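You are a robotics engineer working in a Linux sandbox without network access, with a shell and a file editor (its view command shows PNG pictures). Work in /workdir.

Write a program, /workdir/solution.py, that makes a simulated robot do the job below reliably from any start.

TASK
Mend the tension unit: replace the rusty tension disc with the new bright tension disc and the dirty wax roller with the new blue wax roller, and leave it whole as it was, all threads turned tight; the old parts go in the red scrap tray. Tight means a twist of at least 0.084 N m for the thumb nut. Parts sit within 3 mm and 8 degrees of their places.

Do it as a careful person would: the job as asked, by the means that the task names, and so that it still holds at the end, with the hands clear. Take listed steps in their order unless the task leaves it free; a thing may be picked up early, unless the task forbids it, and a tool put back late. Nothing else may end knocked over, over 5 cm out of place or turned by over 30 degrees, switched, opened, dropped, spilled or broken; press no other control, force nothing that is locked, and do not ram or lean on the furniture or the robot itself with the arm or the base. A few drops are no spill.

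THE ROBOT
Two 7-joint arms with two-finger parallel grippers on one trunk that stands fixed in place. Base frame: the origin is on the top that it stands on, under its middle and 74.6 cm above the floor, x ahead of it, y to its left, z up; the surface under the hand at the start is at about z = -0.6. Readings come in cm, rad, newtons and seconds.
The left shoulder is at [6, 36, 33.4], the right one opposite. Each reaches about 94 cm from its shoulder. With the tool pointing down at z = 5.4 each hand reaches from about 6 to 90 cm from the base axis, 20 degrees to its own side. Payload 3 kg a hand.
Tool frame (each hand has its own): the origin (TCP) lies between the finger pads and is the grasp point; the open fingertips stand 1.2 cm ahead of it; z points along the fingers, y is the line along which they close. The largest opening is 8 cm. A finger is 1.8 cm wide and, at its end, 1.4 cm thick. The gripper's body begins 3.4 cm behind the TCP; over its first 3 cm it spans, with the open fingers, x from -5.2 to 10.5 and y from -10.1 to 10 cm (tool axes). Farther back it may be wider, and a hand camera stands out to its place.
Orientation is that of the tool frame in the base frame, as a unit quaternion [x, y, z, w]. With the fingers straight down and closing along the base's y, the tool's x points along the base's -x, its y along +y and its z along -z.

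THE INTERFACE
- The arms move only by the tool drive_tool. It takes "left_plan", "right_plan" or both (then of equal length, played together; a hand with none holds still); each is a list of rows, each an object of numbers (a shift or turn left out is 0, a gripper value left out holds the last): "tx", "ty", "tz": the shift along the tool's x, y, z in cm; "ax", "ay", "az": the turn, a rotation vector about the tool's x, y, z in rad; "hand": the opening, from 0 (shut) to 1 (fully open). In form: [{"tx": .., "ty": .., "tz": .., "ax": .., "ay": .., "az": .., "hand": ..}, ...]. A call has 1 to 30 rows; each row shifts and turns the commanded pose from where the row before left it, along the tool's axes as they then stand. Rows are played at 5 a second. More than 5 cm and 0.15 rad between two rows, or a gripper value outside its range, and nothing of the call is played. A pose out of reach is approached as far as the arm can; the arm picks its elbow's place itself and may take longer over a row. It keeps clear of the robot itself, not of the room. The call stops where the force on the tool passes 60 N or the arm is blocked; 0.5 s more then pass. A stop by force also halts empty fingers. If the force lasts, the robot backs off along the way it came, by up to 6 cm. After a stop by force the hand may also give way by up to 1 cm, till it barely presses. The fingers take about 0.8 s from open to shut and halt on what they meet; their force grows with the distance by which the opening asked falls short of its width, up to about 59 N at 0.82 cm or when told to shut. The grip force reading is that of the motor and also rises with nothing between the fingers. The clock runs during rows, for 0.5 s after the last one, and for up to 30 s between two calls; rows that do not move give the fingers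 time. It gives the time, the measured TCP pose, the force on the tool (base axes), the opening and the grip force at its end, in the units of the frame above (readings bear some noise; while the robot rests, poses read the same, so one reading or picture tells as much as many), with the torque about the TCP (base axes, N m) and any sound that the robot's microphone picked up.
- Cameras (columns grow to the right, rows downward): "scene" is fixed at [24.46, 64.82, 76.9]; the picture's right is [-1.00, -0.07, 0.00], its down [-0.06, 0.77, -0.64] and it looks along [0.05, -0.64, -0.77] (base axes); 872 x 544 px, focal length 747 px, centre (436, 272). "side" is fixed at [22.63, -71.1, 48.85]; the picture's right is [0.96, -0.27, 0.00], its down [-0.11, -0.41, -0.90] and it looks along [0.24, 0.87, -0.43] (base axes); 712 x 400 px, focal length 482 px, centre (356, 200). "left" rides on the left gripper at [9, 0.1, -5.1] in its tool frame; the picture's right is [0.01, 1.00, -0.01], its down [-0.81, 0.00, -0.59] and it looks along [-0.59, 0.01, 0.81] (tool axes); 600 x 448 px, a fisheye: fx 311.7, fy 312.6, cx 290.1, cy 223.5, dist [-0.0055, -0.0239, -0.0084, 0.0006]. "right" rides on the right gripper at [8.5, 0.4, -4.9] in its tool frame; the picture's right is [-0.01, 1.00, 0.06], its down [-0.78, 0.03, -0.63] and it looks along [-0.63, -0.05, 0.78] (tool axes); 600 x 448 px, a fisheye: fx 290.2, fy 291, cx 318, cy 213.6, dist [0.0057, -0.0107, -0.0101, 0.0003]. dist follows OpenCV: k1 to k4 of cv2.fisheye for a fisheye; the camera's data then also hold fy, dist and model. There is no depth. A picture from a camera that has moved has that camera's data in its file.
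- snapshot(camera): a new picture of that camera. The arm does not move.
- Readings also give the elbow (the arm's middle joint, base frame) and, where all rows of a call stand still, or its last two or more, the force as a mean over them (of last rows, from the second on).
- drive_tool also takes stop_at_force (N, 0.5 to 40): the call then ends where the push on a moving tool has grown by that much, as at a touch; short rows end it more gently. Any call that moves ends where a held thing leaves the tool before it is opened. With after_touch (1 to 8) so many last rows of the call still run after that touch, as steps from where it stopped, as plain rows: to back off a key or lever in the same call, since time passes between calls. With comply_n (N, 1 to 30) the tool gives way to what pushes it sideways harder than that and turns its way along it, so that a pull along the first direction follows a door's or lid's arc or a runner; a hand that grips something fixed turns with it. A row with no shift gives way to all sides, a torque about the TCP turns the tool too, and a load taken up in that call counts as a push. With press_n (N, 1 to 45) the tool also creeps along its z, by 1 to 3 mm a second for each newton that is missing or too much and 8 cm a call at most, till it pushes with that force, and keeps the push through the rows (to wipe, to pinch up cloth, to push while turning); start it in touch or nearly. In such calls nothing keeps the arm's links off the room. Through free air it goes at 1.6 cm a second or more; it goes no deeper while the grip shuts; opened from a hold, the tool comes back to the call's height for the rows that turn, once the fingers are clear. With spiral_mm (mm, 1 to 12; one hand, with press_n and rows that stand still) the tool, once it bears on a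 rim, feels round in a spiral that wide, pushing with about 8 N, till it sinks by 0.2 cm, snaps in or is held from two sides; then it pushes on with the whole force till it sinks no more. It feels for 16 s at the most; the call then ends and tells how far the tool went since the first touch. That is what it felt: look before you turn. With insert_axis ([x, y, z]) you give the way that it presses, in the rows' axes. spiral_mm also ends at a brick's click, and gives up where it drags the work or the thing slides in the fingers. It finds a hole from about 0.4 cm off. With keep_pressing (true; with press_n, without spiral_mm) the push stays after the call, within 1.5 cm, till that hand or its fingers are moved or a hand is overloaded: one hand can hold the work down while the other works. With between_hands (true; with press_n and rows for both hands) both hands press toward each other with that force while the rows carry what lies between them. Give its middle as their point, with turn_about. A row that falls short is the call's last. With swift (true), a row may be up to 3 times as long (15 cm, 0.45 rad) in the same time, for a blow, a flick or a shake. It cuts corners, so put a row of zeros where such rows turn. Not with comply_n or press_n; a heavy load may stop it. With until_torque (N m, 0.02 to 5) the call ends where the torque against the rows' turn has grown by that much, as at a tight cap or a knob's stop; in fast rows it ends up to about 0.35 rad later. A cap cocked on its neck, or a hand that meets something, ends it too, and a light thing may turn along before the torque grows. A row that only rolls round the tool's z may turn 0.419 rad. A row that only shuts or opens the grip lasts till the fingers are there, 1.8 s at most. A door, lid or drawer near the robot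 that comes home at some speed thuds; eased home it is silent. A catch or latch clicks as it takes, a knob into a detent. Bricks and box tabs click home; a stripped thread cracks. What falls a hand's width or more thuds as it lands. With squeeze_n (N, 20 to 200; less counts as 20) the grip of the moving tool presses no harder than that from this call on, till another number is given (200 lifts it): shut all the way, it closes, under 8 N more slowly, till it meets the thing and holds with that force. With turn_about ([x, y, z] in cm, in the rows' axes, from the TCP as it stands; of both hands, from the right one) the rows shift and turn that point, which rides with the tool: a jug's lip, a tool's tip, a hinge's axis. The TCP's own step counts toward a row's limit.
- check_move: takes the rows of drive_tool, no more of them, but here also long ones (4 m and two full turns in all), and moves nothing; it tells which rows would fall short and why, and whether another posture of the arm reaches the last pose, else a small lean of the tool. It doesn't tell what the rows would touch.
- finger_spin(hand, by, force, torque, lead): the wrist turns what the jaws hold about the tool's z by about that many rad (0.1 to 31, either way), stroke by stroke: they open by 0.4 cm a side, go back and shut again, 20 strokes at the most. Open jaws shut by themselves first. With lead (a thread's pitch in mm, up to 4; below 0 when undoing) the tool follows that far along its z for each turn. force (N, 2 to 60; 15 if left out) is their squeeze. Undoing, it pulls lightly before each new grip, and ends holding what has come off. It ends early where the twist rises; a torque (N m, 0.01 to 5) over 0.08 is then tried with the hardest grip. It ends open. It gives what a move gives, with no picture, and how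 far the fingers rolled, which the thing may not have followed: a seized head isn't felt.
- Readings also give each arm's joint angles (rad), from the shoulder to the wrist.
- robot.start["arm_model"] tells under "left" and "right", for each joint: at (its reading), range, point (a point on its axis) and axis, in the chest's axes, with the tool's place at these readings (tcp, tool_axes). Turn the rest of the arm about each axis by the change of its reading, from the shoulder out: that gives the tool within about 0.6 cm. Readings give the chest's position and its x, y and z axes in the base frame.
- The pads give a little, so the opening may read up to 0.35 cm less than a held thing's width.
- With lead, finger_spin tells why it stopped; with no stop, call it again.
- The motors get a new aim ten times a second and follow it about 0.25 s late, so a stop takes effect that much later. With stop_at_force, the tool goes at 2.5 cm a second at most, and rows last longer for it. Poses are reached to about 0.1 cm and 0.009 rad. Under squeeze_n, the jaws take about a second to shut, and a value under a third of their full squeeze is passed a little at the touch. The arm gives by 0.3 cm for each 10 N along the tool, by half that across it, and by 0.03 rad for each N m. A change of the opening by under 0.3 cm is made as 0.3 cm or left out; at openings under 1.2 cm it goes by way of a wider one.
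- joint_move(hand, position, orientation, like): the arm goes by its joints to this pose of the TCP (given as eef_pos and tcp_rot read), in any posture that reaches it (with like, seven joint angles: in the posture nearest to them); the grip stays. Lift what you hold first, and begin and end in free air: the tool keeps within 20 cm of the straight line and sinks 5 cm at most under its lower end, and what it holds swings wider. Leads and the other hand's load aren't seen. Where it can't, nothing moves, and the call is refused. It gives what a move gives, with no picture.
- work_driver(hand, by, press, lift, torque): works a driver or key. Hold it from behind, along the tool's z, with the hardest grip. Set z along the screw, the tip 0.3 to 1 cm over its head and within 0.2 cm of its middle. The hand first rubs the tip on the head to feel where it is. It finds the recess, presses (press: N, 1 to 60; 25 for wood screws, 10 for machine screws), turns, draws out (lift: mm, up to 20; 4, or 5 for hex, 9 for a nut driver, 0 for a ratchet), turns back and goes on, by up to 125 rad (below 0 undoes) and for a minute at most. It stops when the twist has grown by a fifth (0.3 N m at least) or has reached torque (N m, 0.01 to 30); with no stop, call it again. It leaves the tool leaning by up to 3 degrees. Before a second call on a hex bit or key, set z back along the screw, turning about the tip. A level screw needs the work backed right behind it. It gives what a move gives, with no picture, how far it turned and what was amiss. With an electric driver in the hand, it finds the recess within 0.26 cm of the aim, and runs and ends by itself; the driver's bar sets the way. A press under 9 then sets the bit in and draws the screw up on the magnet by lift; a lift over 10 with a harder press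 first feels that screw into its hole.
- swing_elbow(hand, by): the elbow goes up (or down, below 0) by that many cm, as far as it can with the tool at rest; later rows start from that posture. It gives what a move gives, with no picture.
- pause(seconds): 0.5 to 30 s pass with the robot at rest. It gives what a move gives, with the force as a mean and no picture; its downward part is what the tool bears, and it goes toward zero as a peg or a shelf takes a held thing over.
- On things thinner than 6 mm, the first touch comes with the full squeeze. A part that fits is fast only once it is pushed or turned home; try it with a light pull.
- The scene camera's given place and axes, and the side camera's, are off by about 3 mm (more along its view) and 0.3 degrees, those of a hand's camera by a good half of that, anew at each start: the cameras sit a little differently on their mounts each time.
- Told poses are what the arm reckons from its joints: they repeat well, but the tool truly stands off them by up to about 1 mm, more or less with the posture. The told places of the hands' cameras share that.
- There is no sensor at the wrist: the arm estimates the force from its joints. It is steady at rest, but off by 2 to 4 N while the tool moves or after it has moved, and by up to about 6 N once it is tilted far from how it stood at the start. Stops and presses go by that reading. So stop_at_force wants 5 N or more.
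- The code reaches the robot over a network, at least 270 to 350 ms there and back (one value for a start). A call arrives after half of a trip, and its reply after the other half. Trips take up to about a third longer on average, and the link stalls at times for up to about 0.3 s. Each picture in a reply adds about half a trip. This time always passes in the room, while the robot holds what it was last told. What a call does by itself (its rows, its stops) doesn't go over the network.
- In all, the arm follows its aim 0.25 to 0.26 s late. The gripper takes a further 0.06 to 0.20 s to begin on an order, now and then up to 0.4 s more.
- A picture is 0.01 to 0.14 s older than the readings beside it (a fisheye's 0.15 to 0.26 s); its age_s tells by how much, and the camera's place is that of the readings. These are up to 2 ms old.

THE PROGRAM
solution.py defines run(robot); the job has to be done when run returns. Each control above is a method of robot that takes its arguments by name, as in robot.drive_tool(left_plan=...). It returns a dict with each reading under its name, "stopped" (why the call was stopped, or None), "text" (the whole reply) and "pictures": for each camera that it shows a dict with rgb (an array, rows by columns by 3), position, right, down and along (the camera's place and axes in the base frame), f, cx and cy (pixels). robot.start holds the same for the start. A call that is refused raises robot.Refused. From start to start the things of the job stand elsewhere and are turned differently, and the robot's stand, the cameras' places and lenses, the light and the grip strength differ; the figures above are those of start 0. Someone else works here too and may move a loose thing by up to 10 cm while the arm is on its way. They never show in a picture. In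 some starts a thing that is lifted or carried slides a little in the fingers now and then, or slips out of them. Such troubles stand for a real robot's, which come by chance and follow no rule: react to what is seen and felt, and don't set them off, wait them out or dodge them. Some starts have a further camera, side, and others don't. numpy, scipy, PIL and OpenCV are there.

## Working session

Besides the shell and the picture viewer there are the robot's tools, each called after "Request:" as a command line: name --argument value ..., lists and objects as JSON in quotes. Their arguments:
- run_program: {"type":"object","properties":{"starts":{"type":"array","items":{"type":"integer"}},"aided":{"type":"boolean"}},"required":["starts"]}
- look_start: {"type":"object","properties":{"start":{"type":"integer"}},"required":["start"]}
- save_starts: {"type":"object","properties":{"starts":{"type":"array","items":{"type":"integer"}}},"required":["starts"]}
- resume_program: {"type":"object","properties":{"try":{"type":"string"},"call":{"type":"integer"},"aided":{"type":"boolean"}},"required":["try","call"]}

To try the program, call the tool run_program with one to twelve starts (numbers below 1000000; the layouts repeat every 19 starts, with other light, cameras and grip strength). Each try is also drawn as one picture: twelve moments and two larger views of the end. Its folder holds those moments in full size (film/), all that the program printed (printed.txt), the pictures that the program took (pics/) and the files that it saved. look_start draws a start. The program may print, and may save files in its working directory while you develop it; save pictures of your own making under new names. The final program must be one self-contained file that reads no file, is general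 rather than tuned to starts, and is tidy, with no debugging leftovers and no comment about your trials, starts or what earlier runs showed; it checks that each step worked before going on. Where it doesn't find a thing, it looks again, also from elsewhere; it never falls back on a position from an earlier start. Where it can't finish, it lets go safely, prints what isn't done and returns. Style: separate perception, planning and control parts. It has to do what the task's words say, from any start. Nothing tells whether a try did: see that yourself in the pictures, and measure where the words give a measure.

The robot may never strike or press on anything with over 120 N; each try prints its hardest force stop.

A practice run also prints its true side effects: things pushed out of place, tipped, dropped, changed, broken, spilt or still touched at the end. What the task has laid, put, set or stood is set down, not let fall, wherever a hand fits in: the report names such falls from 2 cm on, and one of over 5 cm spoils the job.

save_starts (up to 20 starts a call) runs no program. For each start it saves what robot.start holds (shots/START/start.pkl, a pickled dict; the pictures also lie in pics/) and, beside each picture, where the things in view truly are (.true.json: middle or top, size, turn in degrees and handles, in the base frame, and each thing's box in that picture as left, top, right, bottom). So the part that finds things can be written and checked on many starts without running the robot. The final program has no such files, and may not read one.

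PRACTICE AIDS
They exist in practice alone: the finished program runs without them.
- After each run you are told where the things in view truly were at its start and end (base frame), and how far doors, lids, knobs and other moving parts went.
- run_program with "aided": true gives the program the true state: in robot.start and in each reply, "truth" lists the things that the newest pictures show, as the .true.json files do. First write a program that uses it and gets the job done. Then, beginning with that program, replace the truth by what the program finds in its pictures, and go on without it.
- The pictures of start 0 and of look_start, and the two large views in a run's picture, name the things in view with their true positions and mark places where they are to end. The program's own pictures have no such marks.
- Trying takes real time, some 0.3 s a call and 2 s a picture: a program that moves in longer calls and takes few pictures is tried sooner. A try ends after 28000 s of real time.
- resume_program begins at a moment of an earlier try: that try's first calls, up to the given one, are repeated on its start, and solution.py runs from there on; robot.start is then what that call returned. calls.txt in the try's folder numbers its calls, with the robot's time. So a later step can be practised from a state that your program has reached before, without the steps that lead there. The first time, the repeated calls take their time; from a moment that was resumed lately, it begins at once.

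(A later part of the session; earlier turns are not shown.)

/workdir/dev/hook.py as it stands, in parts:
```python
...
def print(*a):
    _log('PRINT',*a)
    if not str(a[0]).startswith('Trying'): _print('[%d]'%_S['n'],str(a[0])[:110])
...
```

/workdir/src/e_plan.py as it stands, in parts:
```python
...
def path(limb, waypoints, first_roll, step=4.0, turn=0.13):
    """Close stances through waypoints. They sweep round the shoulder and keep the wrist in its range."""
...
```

Request:
run_program --starts '[110,111,112,113,114,115,116,117,118,119]'

```text
start 110: the program ran to its end; ended at 1034 s after 383 calls; force stops 0; side effects: none; picture: runs/053_start110/film.png
truly, at the start (base frame, cm): bed disc middle [28.0, 17.2, 4.5], turned -86.0 degrees; bright tension disc middle [37.4, 22.3, 0.3], turned -129.0 degrees; tension weight middle [28.0, 17.2, 6.1], turned -86.0 degrees; blue wax roller middle [25.7, 41.3, 1.8], turned -142.0 degrees; thumb nut middle [28.0, 17.2, 8.2], turned -86.0 degrees; retaining cap middle [28.6, 7.4, 6.8], turned -86.0 degrees; rusty tension disc middle [28.0, 17.2, 5.3], turned -86.0 degrees; dirty wax roller middle [28.6, 7.4, 4.9], turned -86.0 degrees; scrap top [33.2, -16.0, 0.2], turned -95.0 degrees; leaflet middle [57.9, 13.1, 13.6], turned -81.0 degrees; red scrap tray middle [33.2, -16.0, 1.3], turned -95.0 degrees
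truly, at the end (base frame, cm): bed disc middle [27.9, 17.2, 4.5], turned -87.0 degrees; bright tension disc middle [27.9, 17.2, 5.3], turned 156.0 degrees; tension weight middle [27.9, 17.2, 6.1], turned -89.0 degrees; blue wax roller middle [28.6, 7.5, 4.9], turned -175.0 degrees; thumb nut middle [28.0, 17.2, 8.2], turned -146.0 degrees; retaining cap middle [28.6, 7.4, 6.8], turned -86.0 degrees; rusty tension disc middle [33.4, -13.3, 0.7], turned -119.0 degrees; dirty wax roller middle [32.9, -18.8, 1.0], turned -101.0 degrees; scrap top [33.2, -16.0, 0.2], turned -95.0 degrees
The tension unit is mended.

start 111: the program ran to its end; ended at 1058 s after 381 calls; force stops 0; side effects: none; picture: runs/053_start111/film.png
truly, at the start (base frame, cm): bed disc middle [36.9, 10.9, 4.5], turned -86.0 degrees; bright tension disc middle [40.5, 37.3, 1.6], turned -12.0 degrees; tension weight middle [36.9, 10.9, 6.0], turned -86.0 degrees; blue wax roller middle [27.3, 14.9, 0.7], turned -157.0 degrees; thumb nut middle [36.9, 10.9, 8.1], turned -86.0 degrees; retaining cap middle [37.5, 1.2, 6.7], turned -86.0 degrees; rusty tension disc middle [36.9, 10.9, 5.3], turned -86.0 degrees; dirty wax roller middle [37.5, 1.2, 4.9], turned -86.0 degrees; scrap top [39.0, -22.9, 0.3], turned -91.0 degrees; leaflet middle [59.2, 11.3, 12.9], turned -90.0 degrees; red scrap tray middle [39.0, -22.9, 1.4], turned -91.0 degrees
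truly, at the end (base frame, cm): bed disc middle [36.8, 10.8, 4.5], turned -81.0 degrees; bright tension disc middle [36.8, 10.8, 5.3], turned -44.0 degrees; tension weight middle [36.8, 10.9, 6.0], turned -80.0 degrees; blue wax roller middle [37.5, 1.3, 4.9], turned -88.0 degrees; thumb nut middle [36.9, 10.9, 8.1], turned 65.0 degrees; retaining cap middle [37.5, 1.2, 6.7], turned -87.0 degrees; rusty tension disc middle [38.9, -25.8, 0.8], turned -91.0 degrees; dirty wax roller middle [39.0, -20.2, 1.1], turned -102.0 degrees; scrap top [39.0, -22.9, 0.3], turned -91.0 degrees; red scrap tray middle [39.0, -22.9, 1.4], turned -91.0 degrees
The tension unit is mended.

start 112: the program ran to its end; ended at 1089 s after 364 calls; force stops 0; side effects: none; picture: runs/053_start112/film.png
truly, at the start (base frame, cm): bed disc middle [35.2, 15.2, 4.2], turned -94.0 degrees; bright tension disc middle [44.8, 2.7, 0.1], turned -168.0 degrees; tension weight middle [35.2, 15.2, 5.8], turned -94.0 degrees; blue wax roller middle [29.4, 22.0, 0.4], turned -47.0 degrees; thumb nut middle [35.2, 15.2, 7.9], turned -94.0 degrees; retaining cap middle [34.4, 5.5, 6.5], turned -94.0 degrees; rusty tension disc middle [35.2, 15.2, 5.1], turned -94.0 degrees; dirty wax roller middle [34.4, 5.5, 4.7], turned -94.0 degrees; scrap top [35.0, -19.7, 0.0], turned -87.0 degrees; leaflet middle [67.1, 6.1, 12.8], turned -97.0 degrees
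truly, at the end (base frame, cm): bed disc middle [35.1, 15.2, 4.2], turned -94.0 degrees; bright tension disc middle [35.2, 15.2, 5.1], turned 103.0 degrees; tension weight middle [35.1, 15.2, 5.8], turned -96.0 degrees; blue wax roller middle [34.5, 5.5, 4.7], turned -94.0 degrees; thumb nut middle [35.2, 15.2, 7.9], turned -170.0 degrees; retaining cap middle [34.4, 5.5, 6.5], turned -42.0 degrees; rusty tension disc middle [34.9, -17.0, 0.5], turned -93.0 degrees; dirty wax roller middle [35.2, -22.5, 0.8], turned -95.0 degrees; scrap top [35.0, -19.7, 0.0], turned -87.0 degrees; red scrap tray middle [35.0, -19.7, 1.0], turned -87.0 degrees
Trying again: the retaining cap is not to be seen where it was.
The tension unit is mended.

start 113: the program ran to its end; ended at 1269 s after 450 calls; force stops 0; side effects: none; picture: runs/053_start113/film.png
truly, at the start (base frame, cm): bed disc middle [33.2, 16.5, 4.2], turned -88.0 degrees; bright tension disc middle [36.4, 37.1, 1.3], turned 143.0 degrees; tension weight middle [33.2, 16.5, 5.7], turned -88.0 degrees; blue wax roller middle [34.5, 43.1, 1.6], turned 156.0 degrees; thumb nut middle [33.2, 16.5, 7.8], turned -88.0 degrees; retaining cap middle [33.5, 6.9, 6.4], turned -88.0 degrees; rusty tension disc middle [33.2, 16.5, 5.0], turned -88.0 degrees; dirty wax roller middle [33.5, 6.9, 4.6], turned -88.0 degrees; scrap top [38.3, -15.6, 0.1], turned -98.0 degrees; leaflet middle [59.4, 18.1, 12.6], turned -73.0 degrees; red scrap tray middle [38.3, -15.6, 1.2], turned -98.0 degrees
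truly, at the end (base frame, cm): bed disc middle [33.1, 16.5, 4.2], turned -87.0 degrees; bright tension disc middle [33.2, 16.5, 5.0], turned 39.0 degrees; tension weight middle [33.2, 16.5, 5.7], turned -77.0 degrees; blue wax roller middle [33.5, 7.0, 4.6], turned 92.0 degrees; thumb nut middle [33.2, 16.5, 7.8], turned 164.0 degrees; retaining cap middle [33.5, 6.9, 6.4], turned -86.0 degrees; rusty tension disc middle [37.9, -18.4, 0.5], turned -118.0 degrees; dirty wax roller middle [38.7, -12.9, 0.8], turned -103.0 degrees; scrap top [38.3, -15.6, 0.1], turned -98.0 degrees
Trying again: the thumb nut is not to be seen where it was.
Trying again: the thumb nut did not go on its post as it was held.
The tension unit is mended.

start 114: the program ran to its end; ended at 1056 s after 352 calls; force stops 0; side effects: none; picture: runs/053_start114/film.png
truly, at the start (base frame, cm): bed disc middle [25.2, 17.2, 4.0], turned -84.0 degrees; bright tension disc middle [30.7, 27.4, -0.1], turned 121.0 degrees; tension weight middle [25.2, 17.2, 5.5], turned -84.0 degrees; blue wax roller middle [19.0, 12.2, 0.2], turned -160.0 degrees; thumb nut middle [25.2, 17.2, 7.6], turned -84.0 degrees; retaining cap middle [26.2, 7.6, 6.2], turned -84.0 degrees; rusty tension disc middle [25.2, 17.2, 4.8], turned -84.0 degrees; dirty wax roller middle [26.2, 7.6, 4.4], turned -84.0 degrees; scrap top [30.8, -14.3, -0.2], turned -67.0 degrees; leaflet middle [57.1, 2.9, 12.0], turned -78.0 degrees; red scrap tray middle [30.8, -14.3, 0.8], turned -67.0 degrees
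truly, at the end (base frame, cm): bed disc middle [25.3, 17.2, 4.0], turned -86.0 degrees; bright tension disc middle [25.2, 17.2, 4.8], turned 137.0 degrees; tension weight middle [25.2, 17.2, 5.5], turned -87.0 degrees; blue wax roller middle [26.2, 7.6, 4.4], turned -84.0 degrees; thumb nut middle [25.2, 17.2, 7.6], turned 161.0 degrees; retaining cap middle [26.2, 7.6, 6.3], turned -84.0 degrees; rusty tension disc middle [29.7, -11.7, 0.3], turned -86.0 degrees; dirty wax roller middle [32.0, -16.9, 0.5], turned -69.0 degrees; scrap top [30.8, -14.3, -0.2], turned -67.0 degrees
The tension unit is mended.

start 115: the program ran to its end; ended at 1160 s after 418 calls; force stops 0; side effects: none; picture: runs/053_start115/film.png
truly, at the start (base frame, cm): bed disc middle [38.3, 23.3, 4.6], turned -91.0 degrees; bright tension disc middle [43.5, 51.9, 1.6], turned 39.0 degrees; tension weight middle [38.3, 23.3, 6.1], turned -91.0 degrees; blue wax roller middle [49.0, 31.4, 0.7], turned -109.0 degrees; thumb nut middle [38.3, 23.3, 8.3], turned -91.0 degrees; retaining cap middle [38.2, 13.6, 6.8], turned -91.0 degrees; rusty tension disc middle [38.3, 23.3, 5.4], turned -91.0 degrees; dirty wax roller middle [38.2, 13.6, 5.0], turned -91.0 degrees; scrap top [40.8, -10.7, 0.4], turned -84.0 degrees; leaflet middle [67.7, 27.4, 14.2], turned -84.0 degrees; red scrap tray middle [40.8, -10.7, 1.5], turned -84.0 degrees
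truly, at the end (base frame, cm): bed disc middle [38.3, 23.4, 4.6], turned -94.0 degrees; bright tension disc middle [38.4, 23.3, 5.4], turned -65.0 degrees; tension weight middle [38.4, 23.3, 6.1], turned -91.0 degrees; blue wax roller middle [38.2, 13.5, 5.0], turned -91.0 degrees; thumb nut middle [38.3, 23.3, 8.3], turned 96.0 degrees; retaining cap middle [38.2, 13.6, 6.8], turned -92.0 degrees; rusty tension disc middle [40.6, -7.8, 0.8], turned -90.0 degrees; dirty wax roller middle [41.2, -13.4, 1.1], turned -91.0 degrees; scrap top [40.8, -10.6, 0.4], turned -84.0 degrees
Trying again: the bright tension disc is not to be seen where it was.
The tension unit is mended.

start 116: the program ran to its end; ended at 1081 s after 391 calls; force stops 0; side effects: none; picture: runs/053_start116/film.png
truly, at the start (base frame, cm): bed disc middle [34.4, 9.9, 4.5], turned -92.0 degrees; bright tension disc middle [50.8, 34.9, 0.4], turned 107.0 degrees; tension weight middle [34.4, 9.9, 6.1], turned -92.0 degrees; blue wax roller middle [28.0, 5.6, 0.7], turned -132.0 degrees; thumb nut middle [34.4, 9.9, 8.2], turned -92.0 degrees; retaining cap middle [34.1, 0.0, 6.8], turned -92.0 degrees; rusty tension disc middle [34.4, 9.9, 5.4], turned -92.0 degrees; dirty wax roller middle [34.1, 0.0, 5.0], turned -92.0 degrees; scrap top [32.8, -24.7, 0.2], turned -86.0 degrees; leaflet middle [60.0, -8.3, 14.1], turned -84.0 degrees; red scrap tray middle [32.8, -24.7, 1.3], turned -86.0 degrees
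truly, at the end (base frame, cm): bed disc middle [34.4, 9.8, 4.5], turned -92.0 degrees; bright tension disc middle [34.4, 9.8, 5.4], turned -14.0 degrees; tension weight middle [34.4, 9.8, 6.1], turned -94.0 degrees; blue wax roller middle [34.0, 0.0, 5.0], turned -92.0 degrees; thumb nut middle [34.4, 9.9, 8.2], turned 164.0 degrees; retaining cap middle [34.1, 0.0, 6.8], turned -91.0 degrees; rusty tension disc middle [32.6, -22.0, 0.7], turned -96.0 degrees; dirty wax roller middle [32.9, -27.6, 1.0], turned -96.0 degrees; scrap top [32.8, -24.7, 0.2], turned -86.0 degrees; red scrap tray middle [32.8, -24.7, 1.3], turned -86.0 degrees
Trying again: the tension weight slipped out of the fingers.
The tension unit is mended.

start 117: the program ran to its end; ended at 1058 s after 349 calls; force stops 0; side effects: none; picture: runs/053_start117/film.png
truly, at the start (base frame, cm): bed disc middle [36.0, 13.1, 4.1], turned -91.0 degrees; bright tension disc middle [17.5, 26.6, 0.2], turned -59.0 degrees; tension weight middle [36.0, 13.1, 5.6], turned -91.0 degrees; blue wax roller middle [46.5, 8.3, 0.5], turned -151.0 degrees; thumb nut middle [36.0, 13.1, 7.6], turned -91.0 degrees; retaining cap middle [35.8, 3.9, 6.3], turned -91.0 degrees; rusty tension disc middle [36.0, 13.1, 4.9], turned -91.0 degrees; dirty wax roller middle [35.8, 3.9, 4.6], turned -91.0 degrees; scrap top [36.4, -20.0, 0.2], turned -79.0 degrees; leaflet middle [63.4, 1.4, 12.7], turned -91.0 degrees; red scrap tray middle [36.4, -20.0, 1.4], turned -79.0 degrees
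truly, at the end (base frame, cm): bed disc middle [35.9, 13.1, 4.1], turned -88.0 degrees; bright tension disc middle [36.0, 13.1, 4.9], turned -102.0 degrees; tension weight middle [36.0, 13.1, 5.6], turned -89.0 degrees; blue wax roller middle [35.7, 3.9, 4.6], turned 179.0 degrees; thumb nut middle [36.0, 13.1, 7.6], turned -141.0 degrees; retaining cap middle [35.8, 3.9, 6.3], turned -76.0 degrees; rusty tension disc middle [35.9, -17.3, 0.6], turned -72.0 degrees; dirty wax roller middle [37.0, -22.9, 0.9], turned -76.0 degrees; scrap top [36.4, -20.0, 0.2], turned -79.0 degrees; red scrap tray middle [36.4, -20.0, 1.4], turned -79.0 degrees
The tension unit is mended.

start 118: the program ran to its end; ended at 1121 s after 397 calls; force stops 0; side effects: none; picture: runs/053_start118/film.png
truly, at the start (base frame, cm): bed disc middle [36.4, 18.9, 4.0], turned -97.0 degrees; bright tension disc middle [41.6, 50.0, 1.0], turned -149.0 degrees; tension weight middle [36.4, 18.9, 5.6], turned -97.0 degrees; blue wax roller middle [42.8, 21.0, 0.1], turned 70.0 degrees; thumb nut middle [36.4, 18.9, 7.8], turned -97.0 degrees; retaining cap middle [35.3, 8.9, 6.3], turned -97.0 degrees; rusty tension disc middle [36.4, 18.9, 4.9], turned -97.0 degrees; dirty wax roller middle [35.3, 8.9, 4.5], turned -97.0 degrees; scrap top [36.3, -14.8, -0.3], turned -105.0 degrees; leaflet middle [60.4, 20.1, 12.5], turned -93.0 degrees; red scrap tray middle [36.3, -14.8, 0.9], turned -105.0 degrees
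truly, at the end (base frame, cm): bed disc middle [36.4, 18.8, 4.0], turned -97.0 degrees; bright tension disc middle [36.4, 18.9, 4.9], turned 165.0 degrees; tension weight middle [36.4, 18.9, 5.6], turned -96.0 degrees; blue wax roller middle [35.3, 8.9, 4.5], turned 174.0 degrees; thumb nut middle [36.4, 18.9, 7.8], turned 167.0 degrees; retaining cap middle [35.3, 8.9, 6.3], turned -81.0 degrees; rusty tension disc middle [37.1, -12.2, 0.2], turned -116.0 degrees; dirty wax roller middle [35.6, -17.5, 0.5], turned -104.0 degrees; scrap top [36.3, -14.8, -0.3], turned -105.0 degrees
Trying again: the tension weight slipped out of the fingers.
The tension unit is mended.

start 119: the program ran to its end; ended at 1156 s after 415 calls; force stops 0; side effects: none; picture: runs/053_start119/film.png
truly, at the start (base frame, cm): bed disc middle [34.9, 16.1, 3.6], turned -89.0 degrees; bright tension disc middle [33.6, 31.0, 0.4], turned 47.0 degrees; tension weight middle [34.9, 16.1, 5.2], turned -89.0 degrees; blue wax roller middle [46.3, 40.3, -0.2], turned 166.0 degrees; thumb nut middle [34.9, 16.1, 7.3], turned -89.0 degrees; retaining cap middle [35.1, 6.5, 5.9], turned -89.0 degrees; rusty tension disc middle [34.9, 16.1, 4.5], turned -89.0 degrees; dirty wax roller middle [35.1, 6.5, 4.1], turned -89.0 degrees; scrap top [38.2, -19.3, -0.5], turned -76.0 degrees; leaflet middle [61.7, 4.8, 13.3], turned -77.0 degrees; red scrap tray middle [38.2, -19.3, 0.5], turned -76.0 degrees
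truly, at the end (base frame, cm): bed disc middle [34.9, 16.1, 3.6], turned -94.0 degrees; bright tension disc middle [34.9, 16.1, 4.5], turned 16.0 degrees; tension weight middle [34.9, 16.1, 5.2], turned -75.0 degrees; blue wax roller middle [35.0, 6.5, 4.1], turned -180.0 degrees; thumb nut middle [34.9, 16.1, 7.3], turned 66.0 degrees; retaining cap middle [35.1, 6.5, 5.9], turned -89.0 degrees; rusty tension disc middle [37.6, -16.7, -0.1], turned -87.0 degrees; dirty wax roller middle [39.0, -22.2, 0.2], turned 166.0 degrees; scrap top [38.3, -19.3, -0.5], turned -76.0 degrees; red scrap tray middle [38.3, -19.3, 0.5], turned -76.0 degrees
Trying again: the bright tension disc did not go on its post as it was held.
The tension unit is mended.
```

```bash
cd /workdir && ls runs/052_start107/pics | head -8; ls runs/052_start107/pics | wc -l; cat runs/052_start107/pics/$(ls runs/052_start107/pics | grep json | sed -n 30p) | head -c 700; echo; cat runs/052_start107/printed.txt
```

```text
000_left.json
000_left.png
000_right.json
000_right.png
000_scene.json
000_scene.png
000_side.json
000_side.png
170
{"position": [53.43, 13.67, 20.62], "right": [-0.7314, -0.6818, -0.0139], "down": [-0.6674, 0.7116, 0.2198], "along": [-0.1399, 0.1701, -0.9754], "f": 281.3, "cx": 292.8, "cy": 220.0, "fy": 282.1, "dist": [-0.0025, -0.0098, -0.0096, -0.0004], "model": "fisheye", "age_s": 0.185}
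Trying again: the thumb nut is not to be seen where it was.
The tension unit is mended.
```

```bash
cd /workdir && cat > dev/sheet_final.py <<'EOF'
import sys, glob, json, os
from PIL import Image, ImageDraw
run, lo, hi, out = sys.argv[1], int(sys.argv[2]), int(sys.argv[3]), sys.argv[4]
files = [f for f in sorted(glob.glob(f'runs/{run}/pics/*.png')) if lo <= int(os.path.basename(f).split('_')[0]) <= hi]
cols = 6; w, h = 300, 224
sheet = Image.new('RGB', (cols*w, ((len(files)+cols-1)//cols)*h))
for k, f in enumerate(files):
    im = Image.open(f).convert('RGB').resize((w, h))
    j = json.load(open(f[:-4]+'.json'))
    ImageDraw.Draw(im).text((3, 3), os.path.basename(f)[:-4] + ' ' + str([round(v) for v in j['position']]), fill='yellow')
    sheet.paste(im, (k % cols*w, k//cols*h))
sheet.save(out); print(len(files), sheet.size)
EOF
ls runs/053_start116/pics/*.png | xargs -n1 basename | tr '\n' ' '
```

```text
000_left.png 000_right.png 000_scene.png 000_side.png 005_left.png 008_left.png 012_right.png 014_right.png 018_right.png 021_right.png 023_right.png 026_right.png 028_right.png 031_right.png 033_right.png 036_right.png 062_right.png 066_right.png 074_right.png 083_right.png 087_right.png 090_right.png 098_right.png 102_right.png 110_right.png 113_right.png 116_right.png 124_right.png 129_left.png 133_left.png 137_left.png 142_left.png 145_left.png 152_left.png 158_right.png 161_right.png 166_right.png 170_right.png 174_right.png 182_right.png 186_right.png 189_right.png 193_right.png 196_right.png 200_right.png 209_right.png 212_right.png 216_right.png 220_right.png 224_right.png 232_right.png 236_right.png 239_right.png 243_right.png 247_right.png 251_right.png 256_right.png 260_right.png 293_right.png 296_right.png 304_right.png 307_right.png 315_right.png 319_right.png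 327_right.png 330_right.png 338_right.png 342_right.png 345_right.png 349_right.png 353_right.png 357_right.png 365_right.png 369_right.png 372_right.png 375_right.png 378_right.png 382_right.png 386_right.png 390_right.png 398_right.png 407_right.png 410_right.png 413_right.png 416_right.png 419_right.png 422_right.png 425_right.png 428_right.png 
```

```bash
cd /workdir && python dev/sheet_final.py 053_start116 60 102 /tmp/a116.png; python dev/sheet_final.py 053_start116 200 262 /tmp/b116.png; sed -n 40,75p runs/053_start116/calls.txt | tr '\n' ';'; echo; sed -n 40,75p runs/053_start117/calls.txt | tr '\n' ';'; echo; ls runs/053_start118/pics/*.png | xargs -n1 basename | sed 's/.png//' | tr '\n' ' '; echo;  ls runs/053_start117/pics/*.png | xargs -n1 basename | sed 's/.png//'| tr '\n' ' '
```

```text
8 (1800, 448)
14 (1800, 672)
40 84.2 s pause;41 158.0 s finger_spin;42 232.8 s finger_spin;43 264.9 s finger_spin;44 266.4 s drive_tool;45 268.3 s drive_tool;46 269.5 s drive_tool;47 269.9 s snapshot;48 270.8 s check_move;49 277.6 s drive_tool;50 278.9 s drive_tool;51 279.2 s snapshot;52 281.3 s drive_tool;53 284.6 s drive_tool;54 287.2 s drive_tool;55 288.5 s pause;56 290.0 s drive_tool;57 291.4 s drive_tool;58 291.8 s snapshot;59 294.1 s drive_tool;60 294.6 s check_move;61 296.6 s drive_tool;62 298.9 s drive_tool;63 304.5 s drive_tool;64 306.7 s drive_tool;65 308.6 s drive_tool;66 308.9 s snapshot;67 311.6 s drive_tool;68 312.8 s drive_tool;69 313.2 s snapshot;70 314.1 s check_move;71 316.8 s drive_tool;72 317.1 s snapshot;73 319.1 s drive_tool;74 322.4 s drive_tool;75 324.7 s drive_tool;
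40 83.7 s pause;41 160.1 s finger_spin;42 222.8 s finger_spin;43 285.4 s finger_spin;44 304.0 s finger_spin;45 305.5 s drive_tool;46 307.1 s drive_tool;47 308.3 s drive_tool;48 308.6 s snapshot;49 309.5 s check_move;50 316.3 s drive_tool;51 317.9 s drive_tool;52 318.3 s snapshot;53 321.5 s drive_tool;54 324.7 s drive_tool;55 327.1 s drive_tool;56 328.5 s pause;57 330.0 s drive_tool;58 331.4 s drive_tool;59 331.8 s snapshot;60 334.1 s drive_tool;61 334.4 s check_move;62 336.3 s drive_tool;63 338.6 s drive_tool;64 344.2 s drive_tool;65 346.2 s drive_tool;66 348.1 s drive_tool;67 348.4 s snapshot;68 355.4 s drive_tool;69 359.8 s drive_tool;70 361.0 s drive_tool;71 361.4 s snapshot;72 364.0 s drive_tool;73 365.2 s drive_tool;74 365.6 s snapshot;75 366.4 s check_move;
000_left 000_right 000_scene 000_side 005_left 008_left 012_right 014_right 018_right 021_right 023_right 026_right 028_right 031_right 033_right 036_right 062_right 066_right 074_right 083_right 091_right 094_right 098_right 105_right 109_right 112_right 119_right 124_right 132_right 135_right 138_right 146_right 151_left 154_left 159_left 163_left 167_left 174_left 180_right 183_right 187_right 192_right 196_right 203_right 207_right 211_right 214_right 217_right 221_right 225_right 230_right 237_right 241_right 244_right 247_right 251_right 255_right 259_right 263_right 299_right 302_right 311_right 314_right 321_right 325_right 333_right 337_right 344_right 348_right 351_right 355_right 359_right 364_right 371_right 375_right 378_right 381_right 384_right 388_right 392_right 397_right 404_right 413_right 416_right 419_right 422_right 425_right 429_right 432_right 435_right 
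000_left 000_right 000_scene 000_side 005_left 008_left 012_right 014_right 018_right 021_right 023_right 026_right 028_right 031_right 033_right 036_right 064_right 068_right 076_right 085_right 090_right 093_right 096_right 104_right 108_right 116_right 119_right 122_right 130_right 134_right 138_right 142_right 147_right 151_right 158_right 163_right 166_right 169_right 172_right 177_right 181_right 185_right 193_right 197_right 200_right 203_right 206_right 211_right 215_right 219_right 249_right 252_right 261_right 264_right 271_right 275_right 283_right 287_right 294_right 298_right 301_right 305_right 309_right 314_right 321_right 325_right 328_right 331_right 334_right 338_right 343_right 347_right 354_right 363_right 366_right 369_right 372_right 375_right 379_right 382_right 385_right 
```

View /tmp/b116.png

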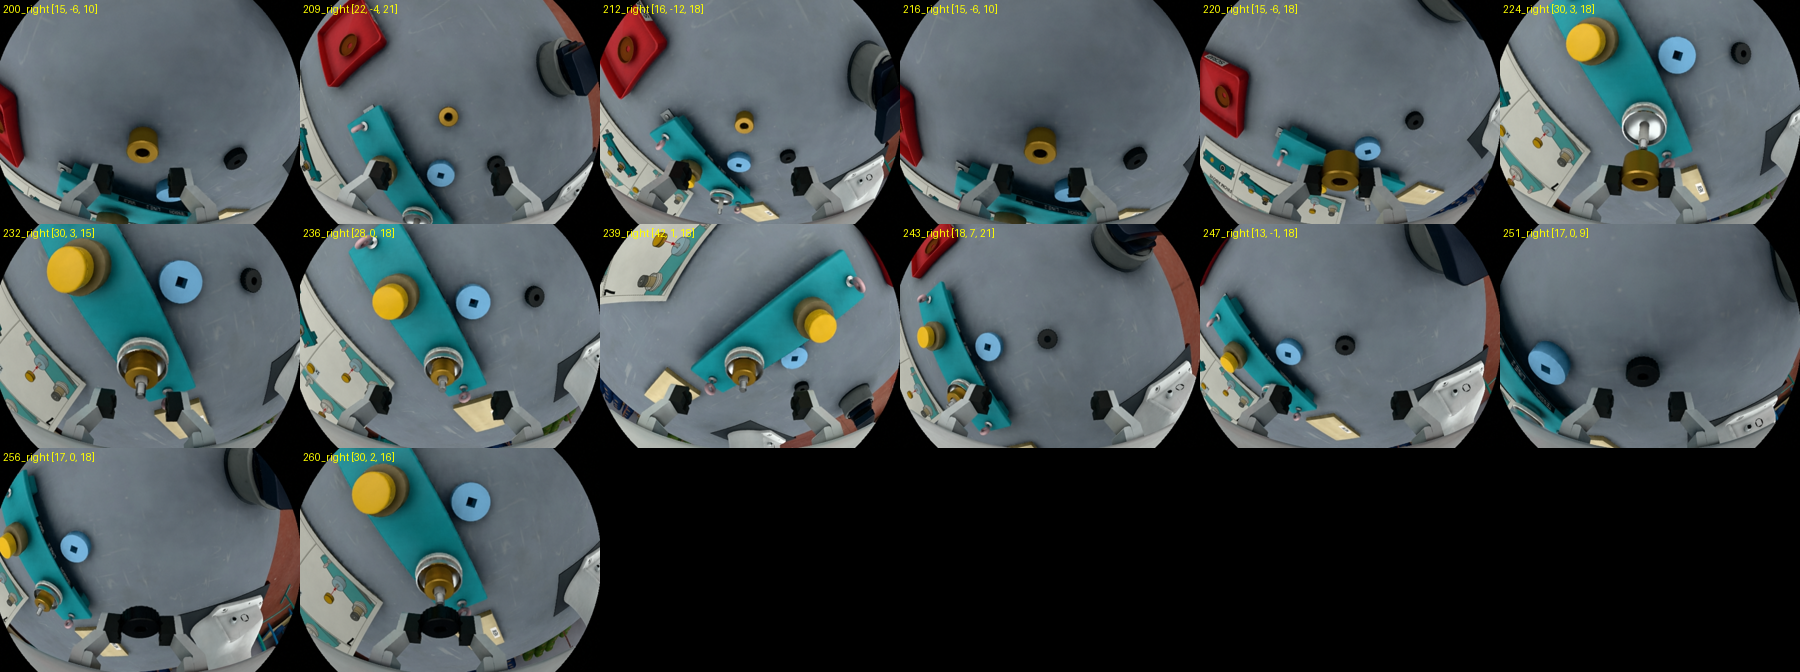

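```bash
cd /workdir && python dev/sheet_final.py 053_start118 80 124 /tmp/a118.png; for s in 112 113 115 119; do echo $s; ls runs/053_start$s/pics/*.png | xargs -n1 basename | sed 's/.png//;s/_right//'| tr '\n' ' '; echo; done;  python dev/sheet_final.py 053_start113 205 320 /tmp/a113.png;  python dev/sheet_final.py 053_start119 130 240 /tmp/a119.png
```

```text
9 (1800, 448)
112
000_left 000 000_scene 000_side 005_left 008_left 012 014 018 021 023 026 028 031 033 036 062 067 074 083 088 091 094 102 106 114 117 121 128 133 136 141 145 149 157 161 164 168 171 175 179 184 191 195 198 202 205 209 213 218 251 254 263 266 273 277 286 289 296 300 303 308 312 316 323 327 330 333 336 341 344 347 350 354 358 363 370 379 382 385 388 391 394 398 401 
113
000_left 000 000_scene 000_side 005_left 008_left 012 014 018 021 023 026 028 031 033 036 062 067 075 084 087 090 098 102 110 113 117 124 130_left 133_left 138_left 142_left 145_left 153_left 159 162 166 171 175 183 187 190 193 196 201 205 209 219 223 226 229 232 237 240 243 246 250 255 258 261 268 272 276 280 284 288 326 329 337 340 348 352 360 363 370 376_left 379_left 383_left 387_left 390_left 397_left 403 406 410 414 418 425 429 432 436 439 443 447 451 458 469 473 476 479 482 485 488 491 
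115
000_left 000 000_scene 000_side 005_left 008_left 012 014 019 022 024 027 029 032 034 037 063 067 075 084 088 091 099 103 111 114 117 125 131_left 134_left 138_left 141_left 145_left 148_left 152_left 157_left 160_left 167_left 173 176 181 185 189 197 201 204 207 210 215 219 223 230 235 238 241 244 248 253 257 290 293 301 305 312 316 324 327 335 340_left 343_left 347_left 351_left 354_left 362_left 367 370 374 378 382 390 394 397 400 403 407 411 415 423 436 439 442 445 448 451 454 457 
119
000_left 000 000_scene 000_side 005_left 008_left 012 014 018 021 023 026 028 031 033 036 062 067 074 083 088 091 094 102 106 114 118 121 129 133 137 141 147 150 153 161 165 168 173 177 181 189 193 196 199 202 207 211 215 223 227 230 233 236 240 245 249 287 291 299 302 309 313 322 325 332 337_left 340_left 345_left 349_left 352_left 359_left 364 367 372 376 380 387 391 394 397 400 405 409 413 420 431 434 437 441 444 447 450 453 
21 (1800, 896)
26 (1800, 1120)
```

View /tmp/a118.png

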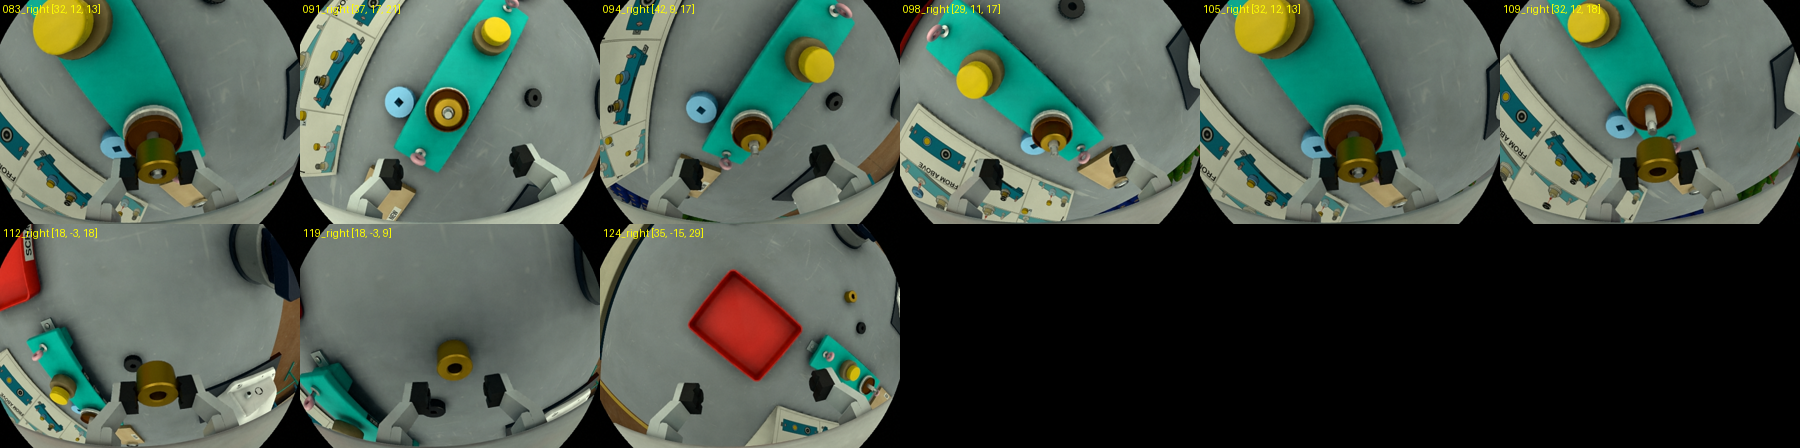

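View /tmp/a113.png

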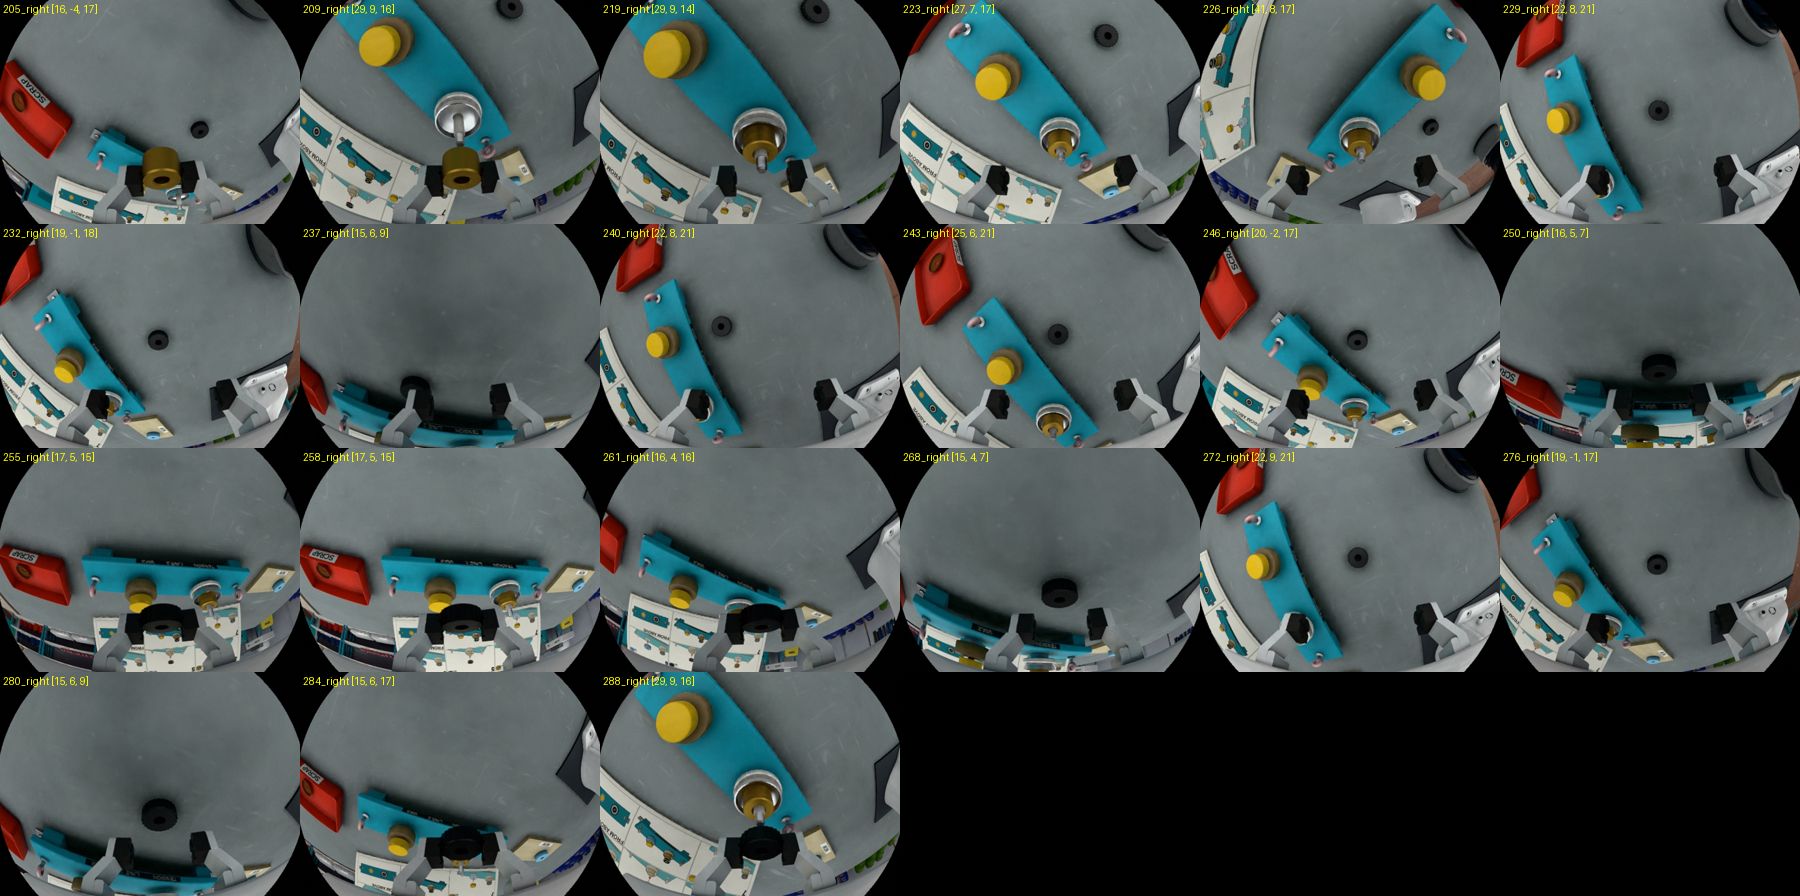

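View /tmp/a119.png

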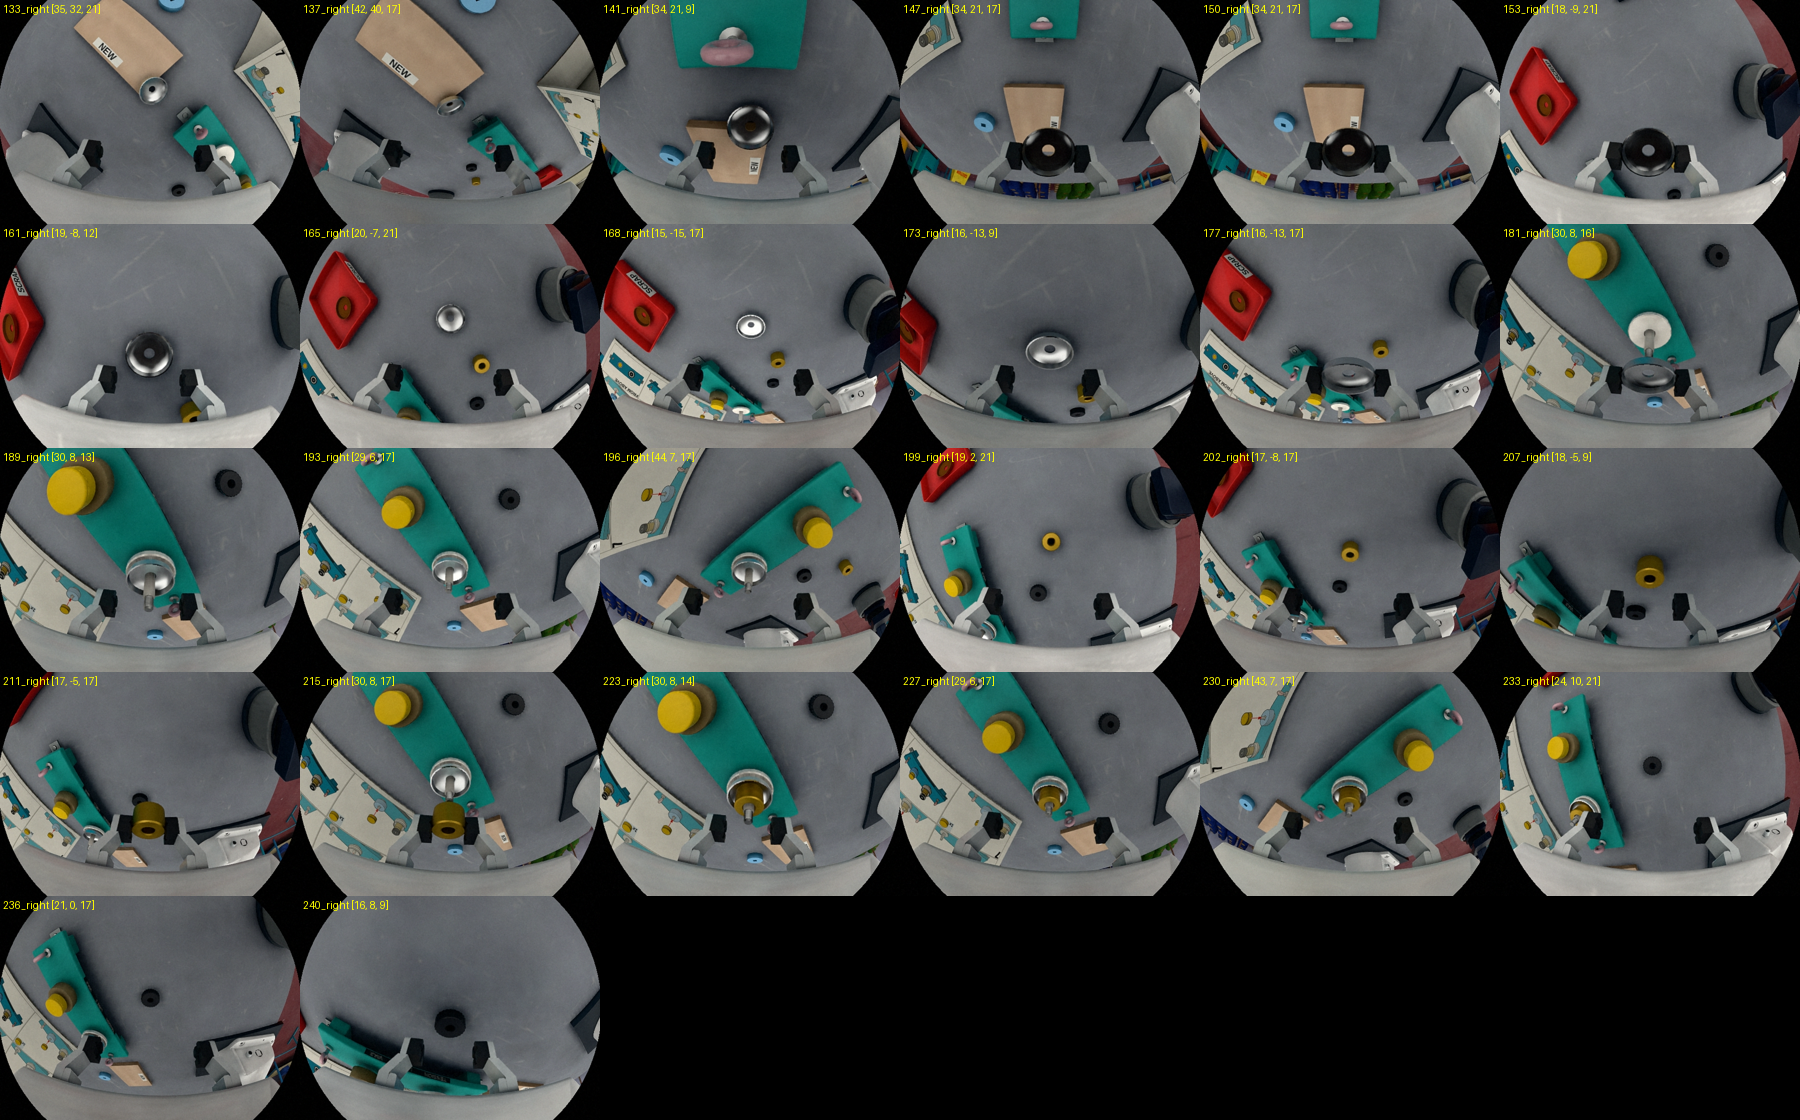

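```bash
cd /workdir && md5sum solution.py runs/052_start100/solution.py runs/053_start119/solution.py && cat runs/05[23]_*/printed.txt | sort | uniq -c
```

```text
5c60caa664966099ed1e23dde5ba70b8  solution.py
5c60caa664966099ed1e23dde5ba70b8  runs/052_start100/solution.py
5c60caa664966099ed1e23dde5ba70b8  runs/053_start119/solution.py
     20 The tension unit is mended.
      1 Trying again: the bright tension disc did not go on its post as it was held.
      1 Trying again: the bright tension disc is not to be seen where it was.
      2 Trying again: the retaining cap is not to be seen where it was.
      1 Trying again: the tension weight is not to be seen where it was.
      2 Trying again: the tension weight slipped out of the fingers.
      1 Trying again: the thumb nut did not go on its post as it was held.
      4 Trying again: the thumb nut is not to be seen where it was.
```

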